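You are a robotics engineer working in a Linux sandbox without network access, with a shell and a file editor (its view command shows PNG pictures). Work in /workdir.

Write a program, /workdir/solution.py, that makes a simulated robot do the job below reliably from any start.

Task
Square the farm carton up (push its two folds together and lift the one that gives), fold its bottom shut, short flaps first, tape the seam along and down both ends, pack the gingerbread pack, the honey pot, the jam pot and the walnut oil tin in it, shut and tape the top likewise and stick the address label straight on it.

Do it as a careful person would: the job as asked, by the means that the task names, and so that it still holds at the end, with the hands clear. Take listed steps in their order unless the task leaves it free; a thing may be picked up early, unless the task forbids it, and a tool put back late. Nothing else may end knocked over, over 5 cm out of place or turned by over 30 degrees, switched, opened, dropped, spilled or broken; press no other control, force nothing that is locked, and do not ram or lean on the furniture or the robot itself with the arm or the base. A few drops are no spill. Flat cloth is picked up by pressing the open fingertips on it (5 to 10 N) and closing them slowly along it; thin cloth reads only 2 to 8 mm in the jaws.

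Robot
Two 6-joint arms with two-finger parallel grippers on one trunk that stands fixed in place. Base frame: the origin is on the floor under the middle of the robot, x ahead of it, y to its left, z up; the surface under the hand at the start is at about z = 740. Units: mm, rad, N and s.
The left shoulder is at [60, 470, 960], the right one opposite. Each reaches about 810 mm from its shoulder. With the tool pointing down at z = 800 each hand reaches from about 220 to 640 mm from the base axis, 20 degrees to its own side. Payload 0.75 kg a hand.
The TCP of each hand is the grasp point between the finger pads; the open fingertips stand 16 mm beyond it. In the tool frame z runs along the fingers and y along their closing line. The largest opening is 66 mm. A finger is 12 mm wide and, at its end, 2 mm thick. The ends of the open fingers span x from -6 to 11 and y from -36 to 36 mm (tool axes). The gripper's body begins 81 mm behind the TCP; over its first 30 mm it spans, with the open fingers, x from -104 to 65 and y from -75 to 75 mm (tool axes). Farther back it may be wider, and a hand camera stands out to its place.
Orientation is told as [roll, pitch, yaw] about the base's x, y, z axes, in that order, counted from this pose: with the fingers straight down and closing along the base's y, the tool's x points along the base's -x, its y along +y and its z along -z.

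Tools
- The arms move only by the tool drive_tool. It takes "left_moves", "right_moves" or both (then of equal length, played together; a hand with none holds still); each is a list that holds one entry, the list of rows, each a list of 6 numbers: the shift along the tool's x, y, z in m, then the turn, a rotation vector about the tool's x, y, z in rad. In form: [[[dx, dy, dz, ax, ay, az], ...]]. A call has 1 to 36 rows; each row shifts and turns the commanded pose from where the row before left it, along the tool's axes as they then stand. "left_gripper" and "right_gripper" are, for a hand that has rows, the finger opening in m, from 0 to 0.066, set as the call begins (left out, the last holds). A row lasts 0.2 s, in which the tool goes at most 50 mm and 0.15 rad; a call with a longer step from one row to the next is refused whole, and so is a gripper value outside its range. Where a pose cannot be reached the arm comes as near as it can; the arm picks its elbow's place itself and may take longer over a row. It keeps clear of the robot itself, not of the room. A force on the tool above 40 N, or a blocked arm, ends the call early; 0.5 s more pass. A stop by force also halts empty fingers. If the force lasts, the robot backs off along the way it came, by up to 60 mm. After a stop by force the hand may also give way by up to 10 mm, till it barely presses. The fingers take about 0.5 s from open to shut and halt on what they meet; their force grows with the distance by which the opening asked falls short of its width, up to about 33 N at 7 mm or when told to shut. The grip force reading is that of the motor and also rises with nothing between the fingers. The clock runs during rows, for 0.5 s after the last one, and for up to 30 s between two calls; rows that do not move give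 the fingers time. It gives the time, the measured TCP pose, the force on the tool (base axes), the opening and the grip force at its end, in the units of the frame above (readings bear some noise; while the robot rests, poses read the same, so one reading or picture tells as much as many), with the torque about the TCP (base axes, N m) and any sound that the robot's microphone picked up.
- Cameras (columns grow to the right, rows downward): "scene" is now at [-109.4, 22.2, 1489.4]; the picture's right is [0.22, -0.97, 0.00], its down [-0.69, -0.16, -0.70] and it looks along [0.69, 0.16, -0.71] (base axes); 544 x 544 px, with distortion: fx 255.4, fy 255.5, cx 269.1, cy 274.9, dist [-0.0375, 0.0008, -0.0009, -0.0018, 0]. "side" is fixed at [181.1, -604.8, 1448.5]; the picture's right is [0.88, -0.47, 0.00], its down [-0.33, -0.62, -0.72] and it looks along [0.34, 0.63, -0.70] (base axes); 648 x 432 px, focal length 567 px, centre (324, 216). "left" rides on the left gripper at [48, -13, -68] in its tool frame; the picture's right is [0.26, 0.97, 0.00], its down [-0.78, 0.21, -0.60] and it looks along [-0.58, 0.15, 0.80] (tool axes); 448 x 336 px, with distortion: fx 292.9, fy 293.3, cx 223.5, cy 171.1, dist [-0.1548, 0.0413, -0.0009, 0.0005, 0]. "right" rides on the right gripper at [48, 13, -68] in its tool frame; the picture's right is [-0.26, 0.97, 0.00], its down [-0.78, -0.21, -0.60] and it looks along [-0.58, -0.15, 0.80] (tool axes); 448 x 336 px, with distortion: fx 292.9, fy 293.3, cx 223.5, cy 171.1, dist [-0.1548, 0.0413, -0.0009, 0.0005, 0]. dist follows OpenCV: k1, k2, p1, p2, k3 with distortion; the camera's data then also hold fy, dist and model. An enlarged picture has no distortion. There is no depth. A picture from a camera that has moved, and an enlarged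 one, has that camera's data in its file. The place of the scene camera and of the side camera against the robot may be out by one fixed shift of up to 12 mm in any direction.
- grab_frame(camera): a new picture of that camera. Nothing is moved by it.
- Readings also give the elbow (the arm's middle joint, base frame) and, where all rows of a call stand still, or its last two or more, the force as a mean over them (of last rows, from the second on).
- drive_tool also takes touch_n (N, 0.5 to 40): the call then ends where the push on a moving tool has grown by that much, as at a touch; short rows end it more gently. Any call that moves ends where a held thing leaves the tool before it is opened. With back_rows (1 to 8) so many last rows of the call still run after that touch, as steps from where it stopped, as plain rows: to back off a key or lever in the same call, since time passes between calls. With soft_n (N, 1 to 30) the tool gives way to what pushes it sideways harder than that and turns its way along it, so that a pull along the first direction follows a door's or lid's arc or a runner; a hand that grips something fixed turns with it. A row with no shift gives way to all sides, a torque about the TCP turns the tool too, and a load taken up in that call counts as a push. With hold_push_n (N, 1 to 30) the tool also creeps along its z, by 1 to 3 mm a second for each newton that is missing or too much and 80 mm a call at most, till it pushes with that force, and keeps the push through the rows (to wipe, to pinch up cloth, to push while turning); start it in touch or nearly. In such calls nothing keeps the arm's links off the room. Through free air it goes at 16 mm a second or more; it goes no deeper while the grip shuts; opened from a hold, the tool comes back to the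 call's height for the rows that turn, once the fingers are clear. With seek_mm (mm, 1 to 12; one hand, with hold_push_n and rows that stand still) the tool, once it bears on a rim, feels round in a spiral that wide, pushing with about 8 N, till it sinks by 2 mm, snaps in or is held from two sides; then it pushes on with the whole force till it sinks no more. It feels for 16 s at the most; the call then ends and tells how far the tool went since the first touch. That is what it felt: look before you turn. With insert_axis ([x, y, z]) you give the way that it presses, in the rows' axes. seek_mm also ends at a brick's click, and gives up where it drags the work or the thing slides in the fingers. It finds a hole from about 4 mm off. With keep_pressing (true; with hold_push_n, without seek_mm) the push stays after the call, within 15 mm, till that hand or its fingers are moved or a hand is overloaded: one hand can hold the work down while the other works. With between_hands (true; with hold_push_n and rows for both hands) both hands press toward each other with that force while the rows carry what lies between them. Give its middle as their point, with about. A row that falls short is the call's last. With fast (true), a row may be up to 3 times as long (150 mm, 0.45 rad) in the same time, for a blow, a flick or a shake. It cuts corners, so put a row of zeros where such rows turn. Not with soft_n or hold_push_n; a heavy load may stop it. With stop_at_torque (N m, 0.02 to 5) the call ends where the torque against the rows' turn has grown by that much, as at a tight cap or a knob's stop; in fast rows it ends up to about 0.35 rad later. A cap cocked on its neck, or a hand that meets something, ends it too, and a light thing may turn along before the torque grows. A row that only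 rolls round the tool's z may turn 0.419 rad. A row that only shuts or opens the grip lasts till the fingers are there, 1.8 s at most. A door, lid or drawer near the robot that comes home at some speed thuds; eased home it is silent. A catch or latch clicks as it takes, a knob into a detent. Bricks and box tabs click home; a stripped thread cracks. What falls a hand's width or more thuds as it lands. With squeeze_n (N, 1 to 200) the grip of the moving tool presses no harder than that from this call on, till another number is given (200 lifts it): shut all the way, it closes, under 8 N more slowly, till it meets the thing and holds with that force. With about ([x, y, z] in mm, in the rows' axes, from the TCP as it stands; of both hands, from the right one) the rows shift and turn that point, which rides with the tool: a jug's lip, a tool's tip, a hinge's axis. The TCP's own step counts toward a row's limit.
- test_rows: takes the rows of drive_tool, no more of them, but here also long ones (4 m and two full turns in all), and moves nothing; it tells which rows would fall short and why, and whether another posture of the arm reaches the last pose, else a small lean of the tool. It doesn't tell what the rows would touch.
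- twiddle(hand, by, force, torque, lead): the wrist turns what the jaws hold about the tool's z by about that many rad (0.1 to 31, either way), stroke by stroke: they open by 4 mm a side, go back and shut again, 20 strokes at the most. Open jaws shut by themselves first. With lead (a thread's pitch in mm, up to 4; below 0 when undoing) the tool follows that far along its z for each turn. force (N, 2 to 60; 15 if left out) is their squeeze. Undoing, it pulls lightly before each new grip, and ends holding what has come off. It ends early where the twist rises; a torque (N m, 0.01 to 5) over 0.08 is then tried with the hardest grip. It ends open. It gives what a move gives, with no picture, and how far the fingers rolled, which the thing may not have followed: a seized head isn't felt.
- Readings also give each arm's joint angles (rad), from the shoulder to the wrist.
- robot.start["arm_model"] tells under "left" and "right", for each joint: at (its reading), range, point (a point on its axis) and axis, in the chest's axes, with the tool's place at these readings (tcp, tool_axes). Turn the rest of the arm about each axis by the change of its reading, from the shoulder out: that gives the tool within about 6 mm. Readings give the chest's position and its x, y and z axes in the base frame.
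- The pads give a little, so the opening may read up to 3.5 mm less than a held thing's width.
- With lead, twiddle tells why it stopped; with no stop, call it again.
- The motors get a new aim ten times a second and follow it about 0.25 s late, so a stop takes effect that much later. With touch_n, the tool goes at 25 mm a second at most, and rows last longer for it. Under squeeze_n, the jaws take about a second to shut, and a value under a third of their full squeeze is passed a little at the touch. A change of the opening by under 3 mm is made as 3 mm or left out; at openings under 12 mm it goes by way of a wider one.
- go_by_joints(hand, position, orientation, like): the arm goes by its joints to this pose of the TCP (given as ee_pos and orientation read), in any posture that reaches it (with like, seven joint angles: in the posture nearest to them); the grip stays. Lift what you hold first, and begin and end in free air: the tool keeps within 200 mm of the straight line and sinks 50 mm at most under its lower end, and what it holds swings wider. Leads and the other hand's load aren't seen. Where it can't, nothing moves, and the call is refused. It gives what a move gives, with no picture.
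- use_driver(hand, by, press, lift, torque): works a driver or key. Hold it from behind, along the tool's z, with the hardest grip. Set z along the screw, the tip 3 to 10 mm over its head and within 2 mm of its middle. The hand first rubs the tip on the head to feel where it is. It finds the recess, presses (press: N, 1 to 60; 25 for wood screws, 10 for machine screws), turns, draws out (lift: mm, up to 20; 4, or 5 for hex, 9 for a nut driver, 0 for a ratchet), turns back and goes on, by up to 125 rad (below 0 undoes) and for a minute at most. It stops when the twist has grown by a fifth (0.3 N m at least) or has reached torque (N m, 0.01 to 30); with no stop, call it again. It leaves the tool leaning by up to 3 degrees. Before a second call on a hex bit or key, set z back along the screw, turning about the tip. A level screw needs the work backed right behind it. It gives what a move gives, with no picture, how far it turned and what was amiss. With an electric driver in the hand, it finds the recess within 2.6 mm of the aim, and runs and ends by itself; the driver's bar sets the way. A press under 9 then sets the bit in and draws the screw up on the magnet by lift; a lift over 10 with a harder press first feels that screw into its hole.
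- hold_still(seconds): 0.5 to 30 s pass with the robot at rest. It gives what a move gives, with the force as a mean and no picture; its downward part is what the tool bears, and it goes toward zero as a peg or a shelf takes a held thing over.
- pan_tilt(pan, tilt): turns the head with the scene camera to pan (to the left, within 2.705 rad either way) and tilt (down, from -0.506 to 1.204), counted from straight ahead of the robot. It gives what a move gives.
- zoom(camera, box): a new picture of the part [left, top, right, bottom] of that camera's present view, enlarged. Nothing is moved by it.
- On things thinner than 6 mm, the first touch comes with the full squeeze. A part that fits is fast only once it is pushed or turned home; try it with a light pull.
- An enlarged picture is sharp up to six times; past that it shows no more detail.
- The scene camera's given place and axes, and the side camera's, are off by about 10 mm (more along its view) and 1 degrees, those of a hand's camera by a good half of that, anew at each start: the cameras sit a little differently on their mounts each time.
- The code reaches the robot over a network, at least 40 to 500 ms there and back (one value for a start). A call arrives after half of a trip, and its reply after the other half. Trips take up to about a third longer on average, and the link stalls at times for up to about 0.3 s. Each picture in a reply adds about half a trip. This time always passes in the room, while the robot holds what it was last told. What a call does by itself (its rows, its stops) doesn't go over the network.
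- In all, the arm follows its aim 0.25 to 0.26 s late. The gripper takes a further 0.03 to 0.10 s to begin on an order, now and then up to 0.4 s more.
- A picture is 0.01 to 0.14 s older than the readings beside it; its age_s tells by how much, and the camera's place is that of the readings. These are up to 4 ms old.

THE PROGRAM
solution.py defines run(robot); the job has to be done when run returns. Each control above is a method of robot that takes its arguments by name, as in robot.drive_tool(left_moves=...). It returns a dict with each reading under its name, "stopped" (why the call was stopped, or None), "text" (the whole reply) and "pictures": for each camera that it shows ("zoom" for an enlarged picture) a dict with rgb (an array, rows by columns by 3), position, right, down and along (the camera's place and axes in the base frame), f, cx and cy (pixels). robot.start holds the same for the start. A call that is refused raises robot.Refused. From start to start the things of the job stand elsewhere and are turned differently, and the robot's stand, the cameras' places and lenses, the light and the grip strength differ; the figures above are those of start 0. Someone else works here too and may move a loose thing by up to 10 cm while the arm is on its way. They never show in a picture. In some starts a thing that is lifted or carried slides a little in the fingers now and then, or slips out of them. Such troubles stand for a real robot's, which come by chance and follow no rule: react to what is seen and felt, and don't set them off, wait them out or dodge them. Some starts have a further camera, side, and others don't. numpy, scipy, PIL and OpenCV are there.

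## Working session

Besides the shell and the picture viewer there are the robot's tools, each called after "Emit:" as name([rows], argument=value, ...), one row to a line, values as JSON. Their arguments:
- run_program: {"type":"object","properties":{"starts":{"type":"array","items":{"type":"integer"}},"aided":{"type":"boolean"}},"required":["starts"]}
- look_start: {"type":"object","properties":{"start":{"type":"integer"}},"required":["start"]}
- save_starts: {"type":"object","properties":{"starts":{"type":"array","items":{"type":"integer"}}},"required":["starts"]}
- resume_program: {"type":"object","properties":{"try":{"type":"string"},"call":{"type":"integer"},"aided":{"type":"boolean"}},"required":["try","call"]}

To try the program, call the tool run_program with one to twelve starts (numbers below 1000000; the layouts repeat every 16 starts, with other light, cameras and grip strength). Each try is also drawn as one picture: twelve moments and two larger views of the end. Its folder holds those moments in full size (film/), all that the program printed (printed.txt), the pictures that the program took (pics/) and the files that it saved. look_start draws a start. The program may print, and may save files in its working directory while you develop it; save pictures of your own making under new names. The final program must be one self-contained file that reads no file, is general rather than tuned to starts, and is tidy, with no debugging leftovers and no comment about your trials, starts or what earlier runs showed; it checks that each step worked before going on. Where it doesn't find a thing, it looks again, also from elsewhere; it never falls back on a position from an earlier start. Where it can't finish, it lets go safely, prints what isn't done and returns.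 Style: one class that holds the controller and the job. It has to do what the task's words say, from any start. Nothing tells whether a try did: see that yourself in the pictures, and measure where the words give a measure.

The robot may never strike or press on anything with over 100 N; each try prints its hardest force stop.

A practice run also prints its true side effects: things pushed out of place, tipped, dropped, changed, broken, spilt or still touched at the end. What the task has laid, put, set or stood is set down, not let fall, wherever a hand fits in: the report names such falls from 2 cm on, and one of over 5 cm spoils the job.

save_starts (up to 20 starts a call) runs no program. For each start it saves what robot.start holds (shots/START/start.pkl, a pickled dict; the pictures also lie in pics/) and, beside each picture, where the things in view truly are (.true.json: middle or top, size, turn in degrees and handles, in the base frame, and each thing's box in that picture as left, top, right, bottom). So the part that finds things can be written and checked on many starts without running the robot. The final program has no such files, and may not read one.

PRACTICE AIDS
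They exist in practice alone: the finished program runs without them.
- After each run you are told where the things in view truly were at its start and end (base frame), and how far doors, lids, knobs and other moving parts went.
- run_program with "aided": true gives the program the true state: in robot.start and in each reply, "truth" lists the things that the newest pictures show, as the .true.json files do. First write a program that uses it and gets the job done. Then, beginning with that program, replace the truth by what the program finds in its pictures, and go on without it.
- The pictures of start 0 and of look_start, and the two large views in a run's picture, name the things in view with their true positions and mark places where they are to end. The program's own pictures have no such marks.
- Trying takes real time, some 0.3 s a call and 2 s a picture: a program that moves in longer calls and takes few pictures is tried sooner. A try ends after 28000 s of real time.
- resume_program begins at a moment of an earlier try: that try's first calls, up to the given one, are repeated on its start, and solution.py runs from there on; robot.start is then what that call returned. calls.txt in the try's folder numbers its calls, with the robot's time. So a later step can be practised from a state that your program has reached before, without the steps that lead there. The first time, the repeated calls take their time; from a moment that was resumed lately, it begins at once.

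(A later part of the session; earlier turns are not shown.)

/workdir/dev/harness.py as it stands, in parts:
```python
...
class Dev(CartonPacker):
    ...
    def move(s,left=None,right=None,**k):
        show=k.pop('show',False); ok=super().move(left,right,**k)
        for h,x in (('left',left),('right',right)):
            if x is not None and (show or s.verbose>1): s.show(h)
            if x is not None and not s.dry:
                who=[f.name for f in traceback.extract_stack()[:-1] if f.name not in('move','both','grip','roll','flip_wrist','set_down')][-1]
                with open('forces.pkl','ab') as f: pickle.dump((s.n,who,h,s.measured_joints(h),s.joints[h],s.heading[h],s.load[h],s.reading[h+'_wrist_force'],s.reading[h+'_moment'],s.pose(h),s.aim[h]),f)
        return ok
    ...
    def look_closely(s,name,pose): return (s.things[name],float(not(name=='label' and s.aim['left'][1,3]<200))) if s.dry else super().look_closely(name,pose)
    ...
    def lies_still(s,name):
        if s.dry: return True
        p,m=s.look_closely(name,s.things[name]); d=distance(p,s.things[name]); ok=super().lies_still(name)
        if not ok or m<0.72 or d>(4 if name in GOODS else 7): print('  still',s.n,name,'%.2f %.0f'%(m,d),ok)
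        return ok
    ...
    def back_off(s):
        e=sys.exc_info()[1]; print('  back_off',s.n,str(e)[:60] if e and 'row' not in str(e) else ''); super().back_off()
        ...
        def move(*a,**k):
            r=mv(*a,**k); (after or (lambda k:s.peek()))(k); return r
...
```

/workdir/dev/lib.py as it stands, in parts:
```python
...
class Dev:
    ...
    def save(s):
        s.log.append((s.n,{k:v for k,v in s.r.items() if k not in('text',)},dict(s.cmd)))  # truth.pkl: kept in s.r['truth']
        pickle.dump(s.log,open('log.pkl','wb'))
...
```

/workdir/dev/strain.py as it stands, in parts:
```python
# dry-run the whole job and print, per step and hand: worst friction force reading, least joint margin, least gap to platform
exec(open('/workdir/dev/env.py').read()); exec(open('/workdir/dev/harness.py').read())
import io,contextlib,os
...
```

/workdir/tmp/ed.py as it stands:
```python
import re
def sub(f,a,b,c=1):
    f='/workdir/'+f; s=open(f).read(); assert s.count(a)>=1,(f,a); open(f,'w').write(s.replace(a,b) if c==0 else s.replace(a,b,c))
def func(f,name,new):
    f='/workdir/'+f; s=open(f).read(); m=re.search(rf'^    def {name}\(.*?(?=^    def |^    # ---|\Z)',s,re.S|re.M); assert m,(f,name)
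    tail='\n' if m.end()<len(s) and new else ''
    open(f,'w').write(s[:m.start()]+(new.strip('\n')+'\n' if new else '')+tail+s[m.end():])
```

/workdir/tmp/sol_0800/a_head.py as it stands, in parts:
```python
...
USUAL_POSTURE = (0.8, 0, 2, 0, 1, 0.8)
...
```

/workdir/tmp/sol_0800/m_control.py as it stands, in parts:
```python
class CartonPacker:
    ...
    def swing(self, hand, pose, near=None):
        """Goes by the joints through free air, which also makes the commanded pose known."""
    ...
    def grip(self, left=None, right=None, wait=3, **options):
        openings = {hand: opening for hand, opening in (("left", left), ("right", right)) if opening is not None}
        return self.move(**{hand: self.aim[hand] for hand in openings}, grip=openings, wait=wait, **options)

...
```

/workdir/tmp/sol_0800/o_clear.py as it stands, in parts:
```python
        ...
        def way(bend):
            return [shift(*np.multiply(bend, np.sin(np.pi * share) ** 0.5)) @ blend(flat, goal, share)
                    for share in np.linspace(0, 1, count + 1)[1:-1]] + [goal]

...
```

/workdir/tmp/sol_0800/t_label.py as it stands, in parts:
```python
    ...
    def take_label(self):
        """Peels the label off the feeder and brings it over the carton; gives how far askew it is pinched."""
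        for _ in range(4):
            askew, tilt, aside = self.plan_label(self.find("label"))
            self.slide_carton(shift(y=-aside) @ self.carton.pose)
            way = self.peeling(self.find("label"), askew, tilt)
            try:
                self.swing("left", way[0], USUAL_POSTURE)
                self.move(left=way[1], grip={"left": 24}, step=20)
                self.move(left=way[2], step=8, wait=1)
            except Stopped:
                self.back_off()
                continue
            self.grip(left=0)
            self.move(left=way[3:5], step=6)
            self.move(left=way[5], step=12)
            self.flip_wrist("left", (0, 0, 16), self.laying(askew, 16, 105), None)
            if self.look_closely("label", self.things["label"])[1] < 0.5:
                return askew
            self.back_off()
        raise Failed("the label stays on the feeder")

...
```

Emit:
run_program(starts=[82,84,86,89,91,92,93,95])

```text
start 82: the program ran to its end; ended at 787 s after 449 calls; force stops 0; side effects: none; picture: runs/147_start82/film.png
truly, at the start (base frame, mm): farm carton middle [449.0, 17.0, 742.0], turned -93.0 degrees; gingerbread pack middle [274.0, 56.0, 761.0], turned 98.0 degrees; farm carton inside top [400.0, 20.0, 823.0], turned -93.0 degrees; honey pot middle [323.0, -289.0, 769.0], turned -107.0 degrees; jam pot middle [443.0, -315.0, 769.0], turned -101.0 degrees; walnut oil tin middle [444.0, 340.0, 774.0], turned 4.0 degrees; address label middle [554.0, 194.0, 815.0], turned -92.0 degrees; farm carton back bottom flap middle [345.0, -137.0, 751.0], turned to 0.0 degrees (shut 90.0, open 0.0); farm carton back wall middle [441.0, -142.0, 751.0], turned to 178.0 degrees (shut 90.0, open 0.0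); farm carton front bottom flap middle [353.0, 22.0, 742.0], turned to 0.0 degrees (shut 90.0, open 0.0); farm carton left bottom flap middle [358.0, 52.0, 748.0], turned to 0.0 degrees (shut 90.0, open 0.0); farm carton left wall middle [451.0, 48.0, 748.0], turned to 2.0 degrees (shut 90.0, open 0.0); farm carton back top flap middle [537.0, -147.0, 751.0], turned to 0.0 degrees (shut 90.0, open 0.0); farm carton front top flap middle [545.0, 13.0, 742.0], turned to 0.0 degrees (shut 90.0, open 0.0); farm carton left top flap middle [543.0, 43.0, 748.0], turned to 0.0 degrees (shut 90.0, open 0.0); label feeder middle [587.0, 193.0, 777.0], turned -92.0 degrees
truly, at the end (base frame, mm): farm carton middle [436.0, -106.0, 797.0], turned -144.0 degrees; gingerbread pack middle [437.0, -4.0, 768.0], turned 126.0 degrees; farm carton inside top [389.0, -40.0, 748.0], turned -144.0 degrees; honey pot middle [368.0, -15.0, 772.0], turned -57.0 degrees; jam pot middle [406.0, -66.0, 773.0], turned -49.0 degrees; walnut oil tin middle [335.0, -74.0, 782.0], turned 35.0 degrees; address label middle [554.0, 194.0, 815.0], turned -92.0 degrees; red tape gun middle [506.0, -460.0, 769.0], turned -4.0 degrees; farm carton front top flap middle [454.0, -131.0, 880.0], turned to -49.2 degrees (shut 90.0, open 0.0)
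truly, parts that move: farm carton back bottom flap turns from 90 (shut) to 0 (open) degrees: 0 at the start, -11.3 to 90.3 on the way, 89.9 at the end; farm carton back wall turns from 90 (shut) to 0 (open) degrees: 178 at the start, 46.9 to 178 on the way, 91.7 at the end; farm carton front bottom flap turns from 90 (shut) to 0 (open) degrees: 0 at the start, -9.1 to 90.3 on the way, 89.9 at the end; farm carton left bottom flap turns from 90 (shut) to 0 (open) degrees: 0 at the start, 0 to 115.5 on the way, 89.7 at the end; farm carton left wall turns from 90 (shut) to 0 (open) degrees: 2 at the start, 2 to 133.1 on the way, 88.3 at the end; farm carton back top flap turns from 90 (shut) to 0 (open) degrees: 0 at the start, -99.4 to 41.4 on the way, 3.2 at the end; farm carton front top flap turns from 90 (shut) to 0 (open) degrees: 0 at the start, -99 to 2.6 on the way, -49.2 at the end; farm carton left top flap turns from 90 (shut) to 0 (open) degrees: 0 at the start, 0 to 112.9 on the way, 60.3 at the end
Stopped, because the carton isn't seen upright. Not done: shutting and taping the top, sticking the label on, putting the tape gun in its place.

start 84: the program ran to its end; ended at 966 s after 535 calls; force stops 0; side effects: fp label is still touched; picture: runs/147_start84/film.png
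truly, at the start (base frame, mm): farm carton middle [353.0, 99.0, 742.0], turned -107.0 degrees; gingerbread pack middle [310.0, 414.0, 761.0], turned 126.0 degrees; farm carton inside top [306.0, 114.0, 823.0], turned -107.0 degrees; honey pot middle [361.0, -263.0, 769.0], turned 77.0 degrees; jam pot middle [251.0, -282.0, 769.0], turned -79.0 degrees; walnut oil tin middle [342.0, 295.0, 774.0], turned 13.0 degrees; address label middle [539.0, 184.0, 815.0], turned -72.0 degrees; farm carton back wall middle [305.0, -53.0, 751.0], turned to 178.0 degrees (shut 90.0, open 0.0); farm carton back top flap middle [397.0, -82.0, 751.0], turned to 0.0 degrees (shut 90.0, open 0.0); farm carton right wall middle [296.0, -82.0, 745.0], turned to 2.0 degrees (shut 90.0, open 0.0); farm carton back bottom flap middle [213.0, -24.0, 751.0], turned to 0.0 degrees (shut 90.0, open 0.0); farm carton front top flap middle [445.0, 70.0, 742.0], turned to 0.0 degrees (shut 90.0, open 0.0); farm carton left wall middle [362.0, 128.0, 748.0], turned to 2.0 degrees (shut 90.0, open 0.0); farm carton left top flap middle [450.0, 100.0, 748.0], turned to 0.0 degrees (shut 90.0, open 0.0); label feeder middle [570.0, 195.0, 777.0], turned -72.0 degrees; farm carton front bottom flap middle [261.0, 128.0, 742.0], turned to 0.0 degrees (shut 90.0, open 0.0)
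truly, at the end (base frame, mm): farm carton middle [345.0, -81.0, 797.0], turned 172.0 degrees; gingerbread pack middle [417.0, -8.0, 768.0], turned 82.0 degrees; farm carton inside top [356.0, 0.0, 748.0], turned 172.0 degrees; honey pot middle [359.0, 26.0, 772.0], turned 55.0 degrees; jam pot middle [352.0, -31.0, 772.0], turned -72.0 degrees; walnut oil tin middle [292.0, 8.0, 782.0], turned -7.0 degrees; address label middle [316.0, 503.0, 1070.0], turned 128.0 degrees; red tape gun middle [410.0, -442.0, 769.0], turned 3.0 degrees
truly, parts that move: farm carton back wall turns from 90 (shut) to 0 (open) degrees: 178 at the start, 46.8 to 178 on the way, 91 at the end; farm carton back top flap turns from 90 (shut) to 0 (open) degrees: 0 at the start, -98.6 to 90.3 on the way, 90.3 at the end; farm carton right wall turns from 90 (shut) to 0 (open) degrees: 2 at the start, 2 to 133.2 on the way, 89 at the end; farm carton back bottom flap turns from 90 (shut) to 0 (open) degrees: 0 at the start, -10.2 to 90.3 on the way, 90 at the end; farm carton front top flap turns from 90 (shut) to 0 (open) degrees: 0 at the start, -98.3 to 90.3 on the way, 90 at the end; farm carton left wall turns from 90 (shut) to 0 (open) degrees: 2 at the start, 2 to 133.2 on the way, 89 at the end; farm carton left top flap turns from 90 (shut) to 0 (open) degrees: 0 at the start, 0 to 113.1 on the way, 90 at the end; farm carton front bottom flap turns from 90 (shut) to 0 (open) degrees: 0 at the start, -8.9 to 90.3 on the way, 90 at the end
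Stopped, because the label can't be found. Not done: sticking the label on, putting the tape gun in its place.

start 86: the program ran to its end; ended at 920 s after 514 calls; force stops 0; side effects: none; picture: runs/147_start86/film.png
truly, at the start (base frame, mm): farm carton middle [339.0, 80.0, 742.0], turned -99.0 degrees; gingerbread pack middle [251.0, 327.0, 761.0], turned -13.0 degrees; farm carton inside top [290.0, 88.0, 823.0], turned -99.0 degrees; honey pot middle [218.0, -236.0, 769.0], turned 55.0 degrees; jam pot middle [384.0, -225.0, 769.0], turned -70.0 degrees; walnut oil tin middle [313.0, 449.0, 774.0], turned -149.0 degrees; address label middle [383.0, 306.0, 815.0], turned -75.0 degrees; farm carton back wall middle [314.0, -78.0, 751.0], turned to 178.0 degrees (shut 90.0, open 0.0); farm carton back top flap middle [409.0, -93.0, 751.0], turned to 0.0 degrees (shut 90.0, open 0.0); farm carton left wall middle [344.0, 110.0, 748.0], turned to 2.0 degrees (shut 90.0, open 0.0); farm carton front top flap middle [434.0, 65.0, 742.0], turned to 0.0 degrees (shut 90.0, open 0.0); farm carton left top flap middle [435.0, 95.0, 748.0], turned to 0.0 degrees (shut 90.0, open 0.0); farm carton back bottom flap middle [219.0, -62.0, 751.0], turned to 0.0 degrees (shut 90.0, open 0.0); farm carton front bottom flap middle [244.0, 95.0, 742.0], turned to 0.0 degrees (shut 90.0, open 0.0); farm carton left bottom flap middle [252.0, 125.0, 748.0], turned to 0.0 degrees (shut 90.0, open 0.0); label feeder middle [415.0, 315.0, 777.0], turned -75.0 degrees
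truly, at the end (base frame, mm): farm carton middle [344.0, -90.0, 800.0], turned 171.0 degrees; gingerbread pack middle [422.0, -12.0, 770.0], turned 81.0 degrees; farm carton inside top [356.0, -10.0, 749.0], turned 171.0 degrees; honey pot middle [362.0, 26.0, 772.0], turned 63.0 degrees; jam pot middle [355.0, -33.0, 773.0], turned -43.0 degrees; walnut oil tin middle [296.0, 4.0, 783.0], turned 173.0 degrees; address label middle [363.0, 28.0, 856.0], turned -97.0 degrees; red tape gun middle [405.0, -380.0, 769.0], turned 7.0 degrees; label feeder middle [415.0, 315.0, 777.0], turned -75.0 degrees
truly, parts that move: farm carton back wall turns from 90 (shut) to 0 (open) degrees: 178 at the start, 47.1 to 178 on the way, 91.7 at the end; farm carton back top flap turns from 90 (shut) to 0 (open) degrees: 0 at the start, -108.8 to 90.3 on the way, 90.3 at the end; farm carton left wall turns from 90 (shut) to 0 (open) degrees: 2 at the start, 2 to 132.9 on the way, 88.3 at the end; farm carton front top flap turns from 90 (shut) to 0 (open) degrees: 0 at the start, -98.8 to 90.3 on the way, 89.8 at the end; farm carton left top flap turns from 90 (shut) to 0 (open) degrees: 0 at the start, 0 to 120.1 on the way, 90 at the end; farm carton back bottom flap turns from 90 (shut) to 0 (open) degrees: 0 at the start, -11.4 to 90.3 on the way, 88.9 at the end; farm carton front bottom flap turns from 90 (shut) to 0 (open) degrees: 0 at the start, -8.5 to 90.3 on the way, 88.9 at the end; farm carton left bottom flap turns from 90 (shut) to 0 (open) degrees: 0 at the start, 0 to 116.2 on the way, 89.7 at the end
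The carton is packed, taped and labelled.

start 89: the program ran to its end; ended at 992 s after 526 calls; force stops 0; side effects: none; picture: runs/147_start89/film.png
truly, at the start (base frame, mm): farm carton middle [438.0, 39.0, 742.0], turned -104.0 degrees; gingerbread pack middle [307.0, 352.0, 761.0], turned -106.0 degrees; farm carton inside top [390.0, 50.0, 823.0], turned -104.0 degrees; honey pot middle [291.0, -316.0, 769.0], turned -117.0 degrees; jam pot middle [568.0, -313.0, 769.0], turned -39.0 degrees; walnut oil tin middle [287.0, 227.0, 774.0], turned 71.0 degrees; address label middle [447.0, 257.0, 815.0], turned -76.0 degrees; farm carton back bottom flap middle [307.0, -94.0, 751.0], turned to 0.0 degrees (shut 90.0, open 0.0); farm carton back wall middle [400.0, -117.0, 751.0], turned to 178.0 degrees (shut 90.0, open 0.0); farm carton right bottom flap middle [303.0, -124.0, 745.0], turned to -0.0 degrees (shut 90.0, open 0.0); farm carton right wall middle [393.0, -146.0, 745.0], turned to 2.0 degrees (shut 90.0, open 0.0); label feeder middle [479.0, 265.0, 777.0], turned -76.0 degrees; farm carton front bottom flap middle [345.0, 62.0, 742.0], turned to 0.0 degrees (shut 90.0, open 0.0); farm carton back top flap middle [494.0, -140.0, 751.0], turned to 0.0 degrees (shut 90.0, open 0.0); farm carton left bottom flap middle [356.0, 90.0, 748.0], turned to 0.0 degrees (shut 90.0, open 0.0); farm carton left wall middle [446.0, 68.0, 748.0], turned to 2.0 degrees (shut 90.0, open 0.0)
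truly, at the end (base frame, mm): farm carton middle [352.0, -91.0, 797.0], turned 170.0 degrees; gingerbread pack middle [428.0, -19.0, 768.0], turned -99.0 degrees; farm carton inside top [366.0, -10.0, 748.0], turned 170.0 degrees; honey pot middle [368.0, 18.0, 772.0], turned -114.0 degrees; jam pot middle [361.0, -42.0, 772.0], turned -18.0 degrees; walnut oil tin middle [300.0, 1.0, 782.0], turned -11.0 degrees; address label middle [370.0, 28.0, 855.0], turned -101.0 degrees; red tape gun middle [468.0, -487.0, 769.0], turned -10.0 degrees; label feeder middle [479.0, 265.0, 777.0], turned -76.0 degrees
truly, parts that move: farm carton back bottom flap turns from 90 (shut) to 0 (open) degrees: 0 at the start, -10.9 to 90.3 on the way, 90 at the end; farm carton back wall turns from 90 (shut) to 0 (open) degrees: 178 at the start, 47.3 to 178 on the way, 92.1 at the end; farm carton right bottom flap turns from 90 (shut) to 0 (open) degrees: -0 at the start, -0.1 to 117.8 on the way, 89.7 at the end; farm carton right wall turns from 90 (shut) to 0 (open) degrees: 2 at the start, 2 to 132.7 on the way, 87.9 at the end; farm carton front bottom flap turns from 90 (shut) to 0 (open) degrees: 0 at the start, -9.6 to 90.3 on the way, 90 at the end; farm carton back top flap turns from 90 (shut) to 0 (open) degrees: 0 at the start, -98.5 to 90.3 on the way, 90.3 at the end; farm carton left bottom flap turns from 90 (shut) to 0 (open) degrees: 0 at the start, -0.2 to 115.3 on the way, 89.7 at the end; farm carton left wall turns from 90 (shut) to 0 (open) degrees: 2 at the start, 2 to 132.7 on the way, 87.9 at the end
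The carton is packed, taped and labelled.

start 91: the program ran to its end; ended at 989 s after 528 calls; force stops 0; side effects: none; picture: runs/147_start91/film.png
truly, at the start (base frame, mm): farm carton middle [311.0, 41.0, 742.0], turned -99.0 degrees; gingerbread pack middle [387.0, 261.0, 761.0], turned 153.0 degrees; farm carton inside top [262.0, 49.0, 823.0], turned -99.0 degrees; honey pot middle [315.0, -329.0, 769.0], turned -44.0 degrees; jam pot middle [463.0, -335.0, 769.0], turned -163.0 degrees; walnut oil tin middle [571.0, 112.0, 774.0], turned 166.0 degrees; address label middle [524.0, 265.0, 815.0], turned -120.0 degrees; farm carton left wall middle [315.0, 71.0, 748.0], turned to 2.0 degrees (shut 90.0, open 0.0); farm carton left top flap middle [407.0, 57.0, 748.0], turned to 0.0 degrees (shut 90.0, open 0.0); farm carton left bottom flap middle [224.0, 85.0, 748.0], turned to 0.0 degrees (shut 90.0, open 0.0); farm carton back wall middle [287.0, -117.0, 751.0], turned to 178.0 degrees (shut 90.0, open 0.0); farm carton front top flap middle [406.0, 27.0, 742.0], turned to 0.0 degrees (shut 90.0, open 0.0); farm carton back bottom flap middle [191.0, -102.0, 751.0], turned to 0.0 degrees (shut 90.0, open 0.0); farm carton front bottom flap middle [216.0, 56.0, 742.0], turned to 0.0 degrees (shut 90.0, open 0.0); farm carton back top flap middle [382.0, -131.0, 751.0], turned to 0.0 degrees (shut 90.0, open 0.0); label feeder middle [553.0, 248.0, 777.0], turned -120.0 degrees
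truly, at the end (base frame, mm): farm carton middle [348.0, -87.0, 797.0], turned 170.0 degrees; gingerbread pack middle [421.0, -16.0, 768.0], turned -100.0 degrees; farm carton inside top [362.0, -7.0, 748.0], turned 170.0 degrees; honey pot middle [367.0, 21.0, 772.0], turned -53.0 degrees; jam pot middle [355.0, -37.0, 772.0], turned -157.0 degrees; walnut oil tin middle [301.0, 3.0, 782.0], turned 170.0 degrees; address label middle [367.0, 30.0, 855.0], turned -100.0 degrees; red tape gun middle [362.0, -475.0, 769.0], turned -12.0 degrees
truly, parts that move: farm carton left wall turns from 90 (shut) to 0 (open) degrees: 2 at the start, 2 to 133.8 on the way, 88 at the end; farm carton left top flap turns from 90 (shut) to 0 (open) degrees: 0 at the start, 0 to 113.5 on the way, 90 at the end; farm carton left bottom flap turns from 90 (shut) to 0 (open) degrees: 0 at the start, 0 to 114.8 on the way, 89.7 at the end; farm carton back wall turns from 90 (shut) to 0 (open) degrees: 178 at the start, 46.2 to 178 on the way, 92 at the end; farm carton front top flap turns from 90 (shut) to 0 (open) degrees: 0 at the start, -98.2 to 90.3 on the way, 90 at the end; farm carton back bottom flap turns from 90 (shut) to 0 (open) degrees: 0 at the start, -9.5 to 90.3 on the way, 90 at the end; farm carton front bottom flap turns from 90 (shut) to 0 (open) degrees: 0 at the start, -9.8 to 90.3 on the way, 90 at the end; farm carton back top flap turns from 90 (shut) to 0 (open) degrees: 0 at the start, -97.6 to 90.3 on the way, 90.3 at the end
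The carton is packed, taped and labelled.

start 92: the program ran to its end; ended at 983 s after 505 calls; force stops 1, the hardest at 40 N; side effects: none; picture: runs/147_start92/film.png
truly, at the start (base frame, mm): farm carton middle [400.0, -40.0, 742.0], turned -90.0 degrees; gingerbread pack middle [360.0, 322.0, 761.0], turned -69.0 degrees; farm carton inside top [350.0, -40.0, 823.0], turned -90.0 degrees; honey pot middle [310.0, -380.0, 769.0], turned -90.0 degrees; jam pot middle [384.0, -382.0, 769.0], turned -62.0 degrees; walnut oil tin middle [252.0, 181.0, 774.0], turned 102.0 degrees; address label middle [498.0, 200.0, 815.0], turned -90.0 degrees; farm carton left bottom flap middle [308.0, -10.0, 748.0], turned to 0.0 degrees (shut 90.0, open 0.0); farm carton left wall middle [400.0, -10.0, 748.0], turned to 2.0 degrees (shut 90.0, open 0.0); farm carton back bottom flap middle [304.0, -200.0, 751.0], turned to 0.0 degrees (shut 90.0, open 0.0); farm carton front bottom flap middle [304.0, -40.0, 742.0], turned to 0.0 degrees (shut 90.0, open 0.0); label feeder middle [531.0, 200.0, 777.0], turned -90.0 degrees; farm carton back wall middle [400.0, -200.0, 751.0], turned to 178.0 degrees (shut 90.0, open 0.0); farm carton left top flap middle [492.0, -10.0, 748.0], turned to 0.0 degrees (shut 90.0, open 0.0); farm carton front top flap middle [496.0, -40.0, 742.0], turned to 0.0 degrees (shut 90.0, open 0.0); farm carton back top flap middle [496.0, -200.0, 751.0], turned to 0.0 degrees (shut 90.0, open 0.0)
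truly, at the end (base frame, mm): farm carton middle [346.0, -85.0, 797.0], turned 171.0 degrees; gingerbread pack middle [422.0, -11.0, 768.0], turned -101.0 degrees; farm carton inside top [359.0, -4.0, 748.0], turned 171.0 degrees; honey pot middle [361.0, 24.0, 772.0], turned -98.0 degrees; jam pot middle [353.0, -35.0, 772.0], turned -70.0 degrees; walnut oil tin middle [296.0, 5.0, 782.0], turned -9.0 degrees; address label middle [497.0, 200.0, 815.0], turned -90.0 degrees; red tape gun middle [429.0, -514.0, 769.0], turned 3.0 degrees
truly, parts that move: farm carton left bottom flap turns from 90 (shut) to 0 (open) degrees: 0 at the start, 0 to 116.4 on the way, 89.7 at the end; farm carton left wall turns from 90 (shut) to 0 (open) degrees: 2 at the start, 2 to 132.9 on the way, 88.8 at the end; farm carton back bottom flap turns from 90 (shut) to 0 (open) degrees: 0 at the start, -12.1 to 90.3 on the way, 90 at the end; farm carton front bottom flap turns from 90 (shut) to 0 (open) degrees: 0 at the start, -9.1 to 90.3 on the way, 90 at the end; farm carton back wall turns from 90 (shut) to 0 (open) degrees: 178 at the start, 47.1 to 178 on the way, 91.2 at the end; farm carton left top flap turns from 90 (shut) to 0 (open) degrees: 0 at the start, 0 to 114.1 on the way, 90 at the end; farm carton front top flap turns from 90 (shut) to 0 (open) degrees: 0 at the start, -100.1 to 90.3 on the way, 90 at the end; farm carton back top flap turns from 90 (shut) to 0 (open) degrees: 0 at the start, -99.5 to 90.3 on the way, 90.3 at the end
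Stopped, because stopped in row 1 (left hand): the force on the tool passed its limit at 40 N (the readings are from after the stop); the commanded pose is now the measured one. Not done: sticking the label on, putting the tape gun in its place.

start 93: the program ran to its end; ended at 1156 s after 554 calls; force stops 0; side effects: none; picture: runs/147_start93/film.png
truly, at the start (base frame, mm): gingerbread pack middle [252.0, 254.0, 761.0], turned -9.0 degrees; farm carton inside top [255.0, 34.0, 823.0], turned -78.0 degrees; honey pot middle [326.0, -258.0, 769.0], turned -73.0 degrees; jam pot middle [480.0, -259.0, 769.0], turned -63.0 degrees; walnut oil tin middle [340.0, 421.0, 774.0], turned -41.0 degrees; address label middle [520.0, 270.0, 815.0], turned -67.0 degrees; farm carton back wall middle [336.0, -113.0, 751.0], turned to 178.0 degrees (shut 90.0, open 0.0); farm carton back top flap middle [430.0, -94.0, 751.0], turned to 0.0 degrees (shut 90.0, open 0.0); farm carton back bottom flap middle [241.0, -132.0, 751.0], turned to 0.0 degrees (shut 90.0, open 0.0); farm carton left wall middle [298.0, 73.0, 748.0], turned to 2.0 degrees (shut 90.0, open 0.0); farm carton front top flap middle [398.0, 63.0, 742.0], turned to 0.0 degrees (shut 90.0, open 0.0); farm carton front bottom flap middle [210.0, 25.0, 742.0], turned to 0.0 degrees (shut 90.0, open 0.0); farm carton left top flap middle [389.0, 92.0, 748.0], turned to 0.0 degrees (shut 90.0, open 0.0); farm carton left bottom flap middle [207.0, 55.0, 748.0], turned to 0.0 degrees (shut 90.0, open 0.0); label feeder middle [550.0, 283.0, 777.0], turned -67.0 degrees; leaflet middle [676.0, -96.0, 873.0], turned -75.0 degrees
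truly, at the end (base frame, mm): farm carton middle [350.0, -84.0, 797.0], turned 172.0 degrees; gingerbread pack middle [425.0, -10.0, 768.0], turned 80.0 degrees; farm carton inside top [361.0, -3.0, 748.0], turned 172.0 degrees; honey pot middle [366.0, 22.0, 772.0], turned -66.0 degrees; jam pot middle [358.0, -35.0, 772.0], turned -38.0 degrees; walnut oil tin middle [300.0, 8.0, 782.0], turned -9.0 degrees; address label middle [369.0, 37.0, 855.0], turned -98.0 degrees; red tape gun middle [461.0, -418.0, 769.0], turned 4.0 degrees
truly, parts that move: farm carton back wall turns from 90 (shut) to 0 (open) degrees: 178 at the start, 45 to 178 on the way, 90.3 at the end; farm carton back top flap turns from 90 (shut) to 0 (open) degrees: 0 at the start, -100.3 to 90.3 on the way, 90.3 at the end; farm carton back bottom flap turns from 90 (shut) to 0 (open) degrees: 0 at the start, -11.4 to 90.3 on the way, 90 at the end; farm carton left wall turns from 90 (shut) to 0 (open) degrees: 2 at the start, 2 to 135 on the way, 89.7 at the end; farm carton front top flap turns from 90 (shut) to 0 (open) degrees: 0 at the start, -100.1 to 90.3 on the way, 90 at the end; farm carton front bottom flap turns from 90 (shut) to 0 (open) degrees: 0 at the start, -9.2 to 90.3 on the way, 90 at the end; farm carton left top flap turns from 90 (shut) to 0 (open) degrees: 0 at the start, 0 to 113.9 on the way, 90 at the end; farm carton left bottom flap turns from 90 (shut) to 0 (open) degrees: 0 at the start, -0.1 to 116.1 on the way, 89.7 at the end
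The carton is packed, taped and labelled.

start 95: the program ran to its end; ended at 998 s after 551 calls; force stops 0; side effects: none; picture: runs/147_start95/film.png
truly, at the start (base frame, mm): farm carton middle [333.0, 18.0, 742.0], turned -95.0 degrees; gingerbread pack middle [268.0, 350.0, 761.0], turned -80.0 degrees; farm carton inside top [283.0, 22.0, 823.0], turned -95.0 degrees; honey pot middle [379.0, -346.0, 769.0], turned -155.0 degrees; jam pot middle [284.0, -328.0, 769.0], turned 17.0 degrees; walnut oil tin middle [287.0, 206.0, 774.0], turned -134.0 degrees; address label middle [475.0, 212.0, 815.0], turned -90.0 degrees; farm carton back top flap middle [415.0, -150.0, 751.0], turned to 0.0 degrees (shut 90.0, open 0.0); farm carton back wall middle [319.0, -141.0, 751.0], turned to 178.0 degrees (shut 90.0, open 0.0); farm carton back bottom flap middle [223.0, -133.0, 751.0], turned to 0.0 degrees (shut 90.0, open 0.0); label feeder middle [508.0, 212.0, 777.0], turned -90.0 degrees; leaflet middle [626.0, -113.0, 873.0], turned -83.0 degrees; farm carton front top flap middle [429.0, 9.0, 742.0], turned to 0.0 degrees (shut 90.0, open 0.0); farm carton left top flap middle [428.0, 40.0, 748.0], turned to 0.0 degrees (shut 90.0, open 0.0); farm carton left wall middle [336.0, 48.0, 748.0], turned to 2.0 degrees (shut 90.0, open 0.0); farm carton left bottom flap middle [243.0, 56.0, 748.0], turned to 0.0 degrees (shut 90.0, open 0.0)
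truly, at the end (base frame, mm): farm carton middle [348.0, -84.0, 797.0], turned 172.0 degrees; gingerbread pack middle [420.0, -13.0, 768.0], turned -100.0 degrees; farm carton inside top [360.0, -3.0, 748.0], turned 172.0 degrees; honey pot middle [364.0, 25.0, 772.0], turned -147.0 degrees; jam pot middle [356.0, -35.0, 772.0], turned 23.0 degrees; walnut oil tin middle [300.0, 6.0, 782.0], turned 172.0 degrees; address label middle [364.0, 33.0, 855.0], turned -99.0 degrees; red tape gun middle [483.0, -465.0, 769.0], turned -8.0 degrees
truly, parts that move: farm carton back top flap turns from 90 (shut) to 0 (open) degrees: 0 at the start, -98.8 to 90.3 on the way, 90.3 at the end; farm carton back wall turns from 90 (shut) to 0 (open) degrees: 178 at the start, 46.8 to 178 on the way, 91.4 at the end; farm carton back bottom flap turns from 90 (shut) to 0 (open) degrees: 0 at the start, -10.5 to 90.3 on the way, 90 at the end; farm carton front top flap turns from 90 (shut) to 0 (open) degrees: 0 at the start, -99.8 to 90.3 on the way, 90 at the end; farm carton left top flap turns from 90 (shut) to 0 (open) degrees: 0 at the start, 0 to 113.1 on the way, 90 at the end; farm carton left wall turns from 90 (shut) to 0 (open) degrees: 2 at the start, 2 to 133.2 on the way, 88.6 at the end; farm carton left bottom flap turns from 90 (shut) to 0 (open) degrees: 0 at the start, 0 to 115.8 on the way, 89.7 at the end; farm carton front bottom flap turns from 90 (shut) to 0 (open) degrees: 0 at the start, -8.7 to 90.3 on the way, 90 at the end
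The carton is packed, taped and labelled.
```

```bash
cd /workdir
for s in 84 92 82; do echo $s; tail -22 runs/147_start$s/calls.txt | awk '{printf "%s:%s:%s ",$1,$2,substr($4,1,5)}'; echo; ls runs/147_start$s/pics | grep png | tail -16 | tr '\n' ' '; ls runs/147_start$s/film | tr '\n' ' '; echo; done
```

```text
84
514:943.6:zoom 515:944.8:go_by 516:946.3:drive 517:946.5:grab_ 518:946.7:zoom 519:947.8:go_by 520:949.6:go_by 521:951.1:drive 522:951.2:grab_ 523:951.5:zoom 524:953.3:go_by 525:954.4:go_by 526:955.9:drive 527:956.0:grab_ 528:956.2:zoom 529:957.4:go_by 530:958.9:drive 531:960.4:drive 532:961.8:drive 533:963.3:drive 534:964.5:go_by 535:965.7:go_by 
541_zoom.png 542_zoom.png 551_zoom.png 559_zoom.png 560_zoom.png 561_zoom.png 562_zoom.png 565_left.png 566_zoom.png 568_zoom.png 571_left.png 572_zoom.png 576_right.png 577_zoom.png 581_right.png 582_zoom.png 00_0s.png 01_34s.png 02_77s.png 03_117s.png 04_166s.png 05_232s.png 06_290s.png 07_414s.png 08_572s.png 09_707s.png 10_827s.png 11_966s.png 
92
484:946.6:drive 485:948.1:drive 486:951.3:drive 487:953.2:go_by 488:953.5:zoom 489:956.3:drive 490:958.2:go_by 491:958.5:zoom 492:959.4:zoom 493:959.8:zoom 494:960.4:zoom 495:964.3:go_by 496:966.0:drive 497:967.6:drive 498:969.0:drive 499:970.5:drive 500:972.1:drive 501:973.6:drive 502:975.2:drive 503:978.4:drive 504:979.6:go_by 505:983.2:go_by 
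454_zoom.png 467_zoom.png 491_zoom.png 492_zoom.png 496_zoom.png 502_zoom.png 505_zoom.png 510_zoom.png 524_zoom.png 531_zoom.png 538_zoom.png 545_zoom.png 548_zoom.png 549_zoom.png 550_zoom.png 551_zoom.png 00_0s.png 01_30s.png 02_68s.png 03_115s.png 04_160s.png 05_226s.png 06_322s.png 07_448s.png 08_584s.png 09_727s.png 10_851s.png 11_983s.png 
82
428:748.4:drive 429:750.9:drive 430:753.3:drive 431:755.8:go_by 432:758.0:drive 433:763.0:drive 434:765.1:drive 435:766.4:drive 436:767.7:drive 437:768.5:drive 438:770.5:drive 439:772.5:drive 440:772.6:zoom 441:772.9:zoom 442:774.8:drive 443:776.2:drive 444:777.6:drive 445:779.0:drive 446:781.7:drive 447:783.1:drive 448:785.4:go_by 449:787.0:go_by 
390_zoom.png 399_zoom.png 400_zoom.png 403_zoom.png 416_zoom.png 417_zoom.png 420_zoom.png 433_zoom.png 434_zoom.png 437_zoom.png 449_zoom.png 450_zoom.png 454_zoom.png 466_zoom.png 491_zoom.png 492_zoom.png 00_0s.png 01_36s.png 02_60s.png 03_100s.png 04_145s.png 05_182s.png 06_257s.png 07_320s.png 08_448s.png 09_622s.png 10_694s.png 11_787s.png 
```

```bash
cd /workdir; python3 - <<'E'
from PIL import Image
import glob
fs=[f'runs/147_start84/pics/{n}_zoom.png' for n in (541,542,551,559)]+[f'runs/147_start92/pics/551_zoom.png']+[f'runs/147_start82/pics/{n}_zoom.png' for n in (466,491,492)]
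W=Image.new('RGB',(1520,760))
for k,f in enumerate(fs):
    W.paste(Image.open(f).convert('RGB').resize((380,380)),((k%4)*380,(k//4)*380))
W.save('tmp/m.png')
E
sed -n 490,513p runs/147_start84/calls.txt | awk '{printf "%s:%s:%s ",$1,$2,substr($4,1,5)}'; echo; sed -n 410,428p runs/147_start82/calls.txt | awk '{printf "%s:%s:%s ",$1,$2,substr($4,1,5)}'
```

```text
490:910.1:go_by 491:911.8:drive 492:913.2:drive 493:914.9:drive 494:917.1:drive 495:918.8:drive 496:923.8:drive 497:923.9:zoom 498:925.6:drive 499:927.0:drive 500:928.5:drive 501:930.0:drive 502:931.3:drive 503:932.5:go_by 504:936.1:go_by 505:936.3:zoom 506:936.7:zoom 507:937.0:zoom 508:937.3:zoom 509:939.3:go_by 510:941.1:drive 511:941.3:grab_ 512:941.5:zoom 513:943.4:go_by 
410:707.2:drive 411:709.0:drive 412:710.6:drive 413:712.0:drive 414:716.8:drive 415:718.3:go_by 416:719.1:go_by 417:719.2:zoom 418:722.0:go_by 419:724.6:go_by 420:726.2:drive 421:730.8:drive 422:732.1:drive 423:733.3:drive 424:735.9:drive 425:740.7:drive 426:742.9:drive 427:746.9:drive 428:748.4:drive 
```

View /workdir/tmp/m.png

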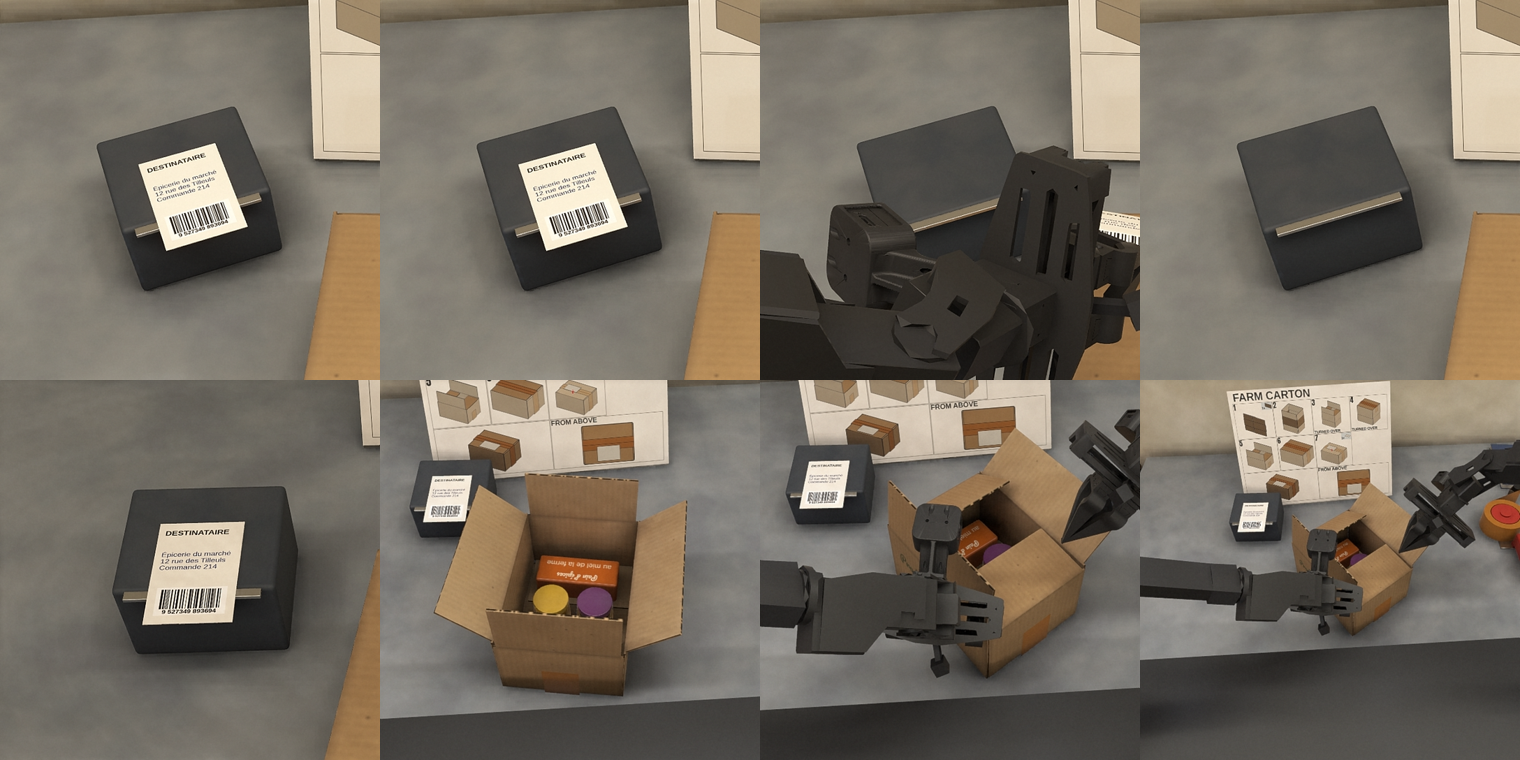

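```bash
cd /workdir; python3 - <<'E'
exec(open('tmp/ed.py').read())
sub('sol/t_label.py','''            try:
                self.swing("left", way[0], USUAL_POSTURE)
                self.move(left=way[1], grip={"left": 24}, step=20)
                self.move(left=way[2], step=8, wait=1)
            except Stopped:
                self.back_off()
                continue
            self.grip(left=0)
''','''            try:
                self.swing("left", way[0], USUAL_POSTURE)
                self.move(left=way[1], grip={"left": 24}, step=20)
                self.move(left=way[2], step=8, wait=1)
                self.grip(left=0)
            except Stopped:
                self.back_off()
                continue
''')
sub('sol/t_label.py','''if self.look_closely("label", self.things["label"])[1] < 0.5:''','''if not self.lies_still("label"):''')
sub('dev/harness.py','''        if s.dry: return True
        p,m=s.look_closely''','''        if s.dry: return name!='label'
        p,m=s.look_closely''')
sub('dev/harness.py','''if not ok or m<0.72''','''if name!='label' and (not ok or m<0.72''')
sub('dev/harness.py','''else 7): print('  still''','''else 7)): print('  still''')
E
dev/b 2 -r; dev/b 12 -r
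```

```text
dry ok
dry ok
```

Emit:
run_program(starts=[82,92], aided=true)

```text
start 82: the program ran to its end; ended at 962 s after 566 calls; force stops 0; side effects: none; picture: runs/148_start82/film.png
truly, at the start (base frame, mm): farm carton middle [449.0, 17.0, 742.0], turned -93.0 degrees; gingerbread pack middle [274.0, 56.0, 761.0], turned 98.0 degrees; farm carton inside top [400.0, 20.0, 823.0], turned -93.0 degrees; honey pot middle [323.0, -289.0, 769.0], turned -107.0 degrees; jam pot middle [443.0, -315.0, 769.0], turned -101.0 degrees; walnut oil tin middle [444.0, 340.0, 774.0], turned 4.0 degrees; address label middle [554.0, 194.0, 815.0], turned -92.0 degrees; farm carton back bottom flap middle [345.0, -137.0, 751.0], turned to 0.0 degrees (shut 90.0, open 0.0); farm carton back wall middle [441.0, -142.0, 751.0], turned to 178.0 degrees (shut 90.0, open 0.0); farm carton front bottom flap middle [353.0, 22.0, 742.0], turned to 0.0 degrees (shut 90.0, open 0.0); farm carton left bottom flap middle [358.0, 52.0, 748.0], turned to 0.0 degrees (shut 90.0, open 0.0); farm carton left wall middle [451.0, 48.0, 748.0], turned to 2.0 degrees (shut 90.0, open 0.0); farm carton back top flap middle [537.0, -147.0, 751.0], turned to 0.0 degrees (shut 90.0, open 0.0); farm carton front top flap middle [545.0, 13.0, 742.0], turned to 0.0 degrees (shut 90.0, open 0.0); farm carton left top flap middle [543.0, 43.0, 748.0], turned to 0.0 degrees (shut 90.0, open 0.0); label feeder middle [587.0, 193.0, 777.0], turned -92.0 degrees
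truly, at the end (base frame, mm): farm carton middle [348.0, -84.0, 797.0], turned 170.0 degrees; gingerbread pack middle [420.0, -16.0, 768.0], turned 79.0 degrees; farm carton inside top [362.0, -4.0, 748.0], turned 170.0 degrees; honey pot middle [366.0, 26.0, 772.0], turned -101.0 degrees; jam pot middle [356.0, -34.0, 772.0], turned -95.0 degrees; walnut oil tin middle [300.0, 7.0, 782.0], turned -8.0 degrees; address label middle [365.0, 33.0, 855.0], turned -99.0 degrees; red tape gun middle [519.0, -460.0, 769.0], turned -5.0 degrees
truly, parts that move: farm carton back bottom flap turns from 90 (shut) to 0 (open) degrees: 0 at the start, -10.5 to 90.3 on the way, 90 at the end; farm carton back wall turns from 90 (shut) to 0 (open) degrees: 178 at the start, 46.9 to 178 on the way, 90.9 at the end; farm carton front bottom flap turns from 90 (shut) to 0 (open) degrees: 0 at the start, -9 to 90.3 on the way, 90 at the end; farm carton left bottom flap turns from 90 (shut) to 0 (open) degrees: 0 at the start, 0 to 115.6 on the way, 89.7 at the end; farm carton left wall turns from 90 (shut) to 0 (open) degrees: 2 at the start, 2 to 133.1 on the way, 89.1 at the end; farm carton back top flap turns from 90 (shut) to 0 (open) degrees: 0 at the start, -99.9 to 90.3 on the way, 90.3 at the end; farm carton front top flap turns from 90 (shut) to 0 (open) degrees: 0 at the start, -99.6 to 90.3 on the way, 90 at the end; farm carton left top flap turns from 90 (shut) to 0 (open) degrees: 0 at the start, 0 to 113.1 on the way, 90 at the end
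== cal 60   pry 152 181 (391,-12,5) 8.8 True (11)
== squared 190 == folded 255  R(-124,-9,-45)== taped 326 312:snap
== over 353   still 366 gingerbread pack 0.97 0 False
  jump 372 gingerbread pack (337,322,90) (251,275,90)
== packed 439  R(-123,-4,-43) g507(-170,-14)(4,-5)  jump 513 tape gun (496,-456,1) (519,-463,-5)
== taped2 517 503:snap  plan (-15, 30, 0)  label (2,0) -0.1  label (1,1) -0.7 == label 564
      ('(348,-84,797)', 170.0, 90)

start 92: the program ran to its end; ended at 1059 s after 559 calls; force stops 0; side effects: none; picture: runs/148_start92/film.png
truly, at the start (base frame, mm): farm carton middle [400.0, -40.0, 742.0], turned -90.0 degrees; gingerbread pack middle [360.0, 322.0, 761.0], turned -69.0 degrees; farm carton inside top [350.0, -40.0, 823.0], turned -90.0 degrees; honey pot middle [310.0, -380.0, 769.0], turned -90.0 degrees; jam pot middle [384.0, -382.0, 769.0], turned -62.0 degrees; walnut oil tin middle [252.0, 181.0, 774.0], turned 102.0 degrees; address label middle [498.0, 200.0, 815.0], turned -90.0 degrees; farm carton left bottom flap middle [308.0, -10.0, 748.0], turned to 0.0 degrees (shut 90.0, open 0.0); farm carton left wall middle [400.0, -10.0, 748.0], turned to 2.0 degrees (shut 90.0, open 0.0); farm carton back bottom flap middle [304.0, -200.0, 751.0], turned to 0.0 degrees (shut 90.0, open 0.0); farm carton front bottom flap middle [304.0, -40.0, 742.0], turned to 0.0 degrees (shut 90.0, open 0.0); label feeder middle [531.0, 200.0, 777.0], turned -90.0 degrees; farm carton back wall middle [400.0, -200.0, 751.0], turned to 178.0 degrees (shut 90.0, open 0.0); farm carton left top flap middle [492.0, -10.0, 748.0], turned to 0.0 degrees (shut 90.0, open 0.0); farm carton front top flap middle [496.0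, -40.0, 742.0], turned to 0.0 degrees (shut 90.0, open 0.0); farm carton back top flap middle [496.0, -200.0, 751.0], turned to 0.0 degrees (shut 90.0, open 0.0)
truly, at the end (base frame, mm): farm carton middle [346.0, -86.0, 797.0], turned 171.0 degrees; gingerbread pack middle [421.0, -13.0, 768.0], turned -100.0 degrees; farm carton inside top [359.0, -6.0, 748.0], turned 171.0 degrees; honey pot middle [361.0, 23.0, 772.0], turned -98.0 degrees; jam pot middle [354.0, -37.0, 772.0], turned -71.0 degrees; walnut oil tin middle [294.0, 4.0, 782.0], turned -9.0 degrees; address label middle [361.0, 31.0, 855.0], turned -99.0 degrees; red tape gun middle [429.0, -514.0, 769.0], turned 1.0 degrees
truly, parts that move: farm carton left bottom flap turns from 90 (shut) to 0 (open) degrees: 0 at the start, 0 to 116.9 on the way, 89.7 at the end; farm carton left wall turns from 90 (shut) to 0 (open) degrees: 2 at the start, 2 to 133.8 on the way, 88.1 at the end; farm carton back bottom flap turns from 90 (shut) to 0 (open) degrees: 0 at the start, -11.7 to 90.3 on the way, 90 at the end; farm carton front bottom flap turns from 90 (shut) to 0 (open) degrees: 0 at the start, -9.1 to 90.3 on the way, 90 at the end; farm carton back wall turns from 90 (shut) to 0 (open) degrees: 178 at the start, 46.2 to 178 on the way, 91.9 at the end; farm carton left top flap turns from 90 (shut) to 0 (open) degrees: 0 at the start, 0 to 115.3 on the way, 90 at the end; farm carton front top flap turns from 90 (shut) to 0 (open) degrees: 0 at the start, -101.1 to 90.3 on the way, 89.9 at the end; farm carton back top flap turns from 90 (shut) to 0 (open) degrees: 0 at the start, -98.9 to 90.3 on the way, 90.3 at the end
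== cal 60   pry 149 178 (394,-79,-5) 8.8 True (9)
== squared 187 == folded 252  R(-123,-10,-40)== taped 326 312:snap
== over 353 == packed 429  R(-122,-3,-37)== taped2 510 494:snapr 496:snap  plan (-15, 30, 0)  label (0,0) -0.1  label (0,1) -0.1 == label 557
      ('(346,-86,797)', 171.0, 90)
```

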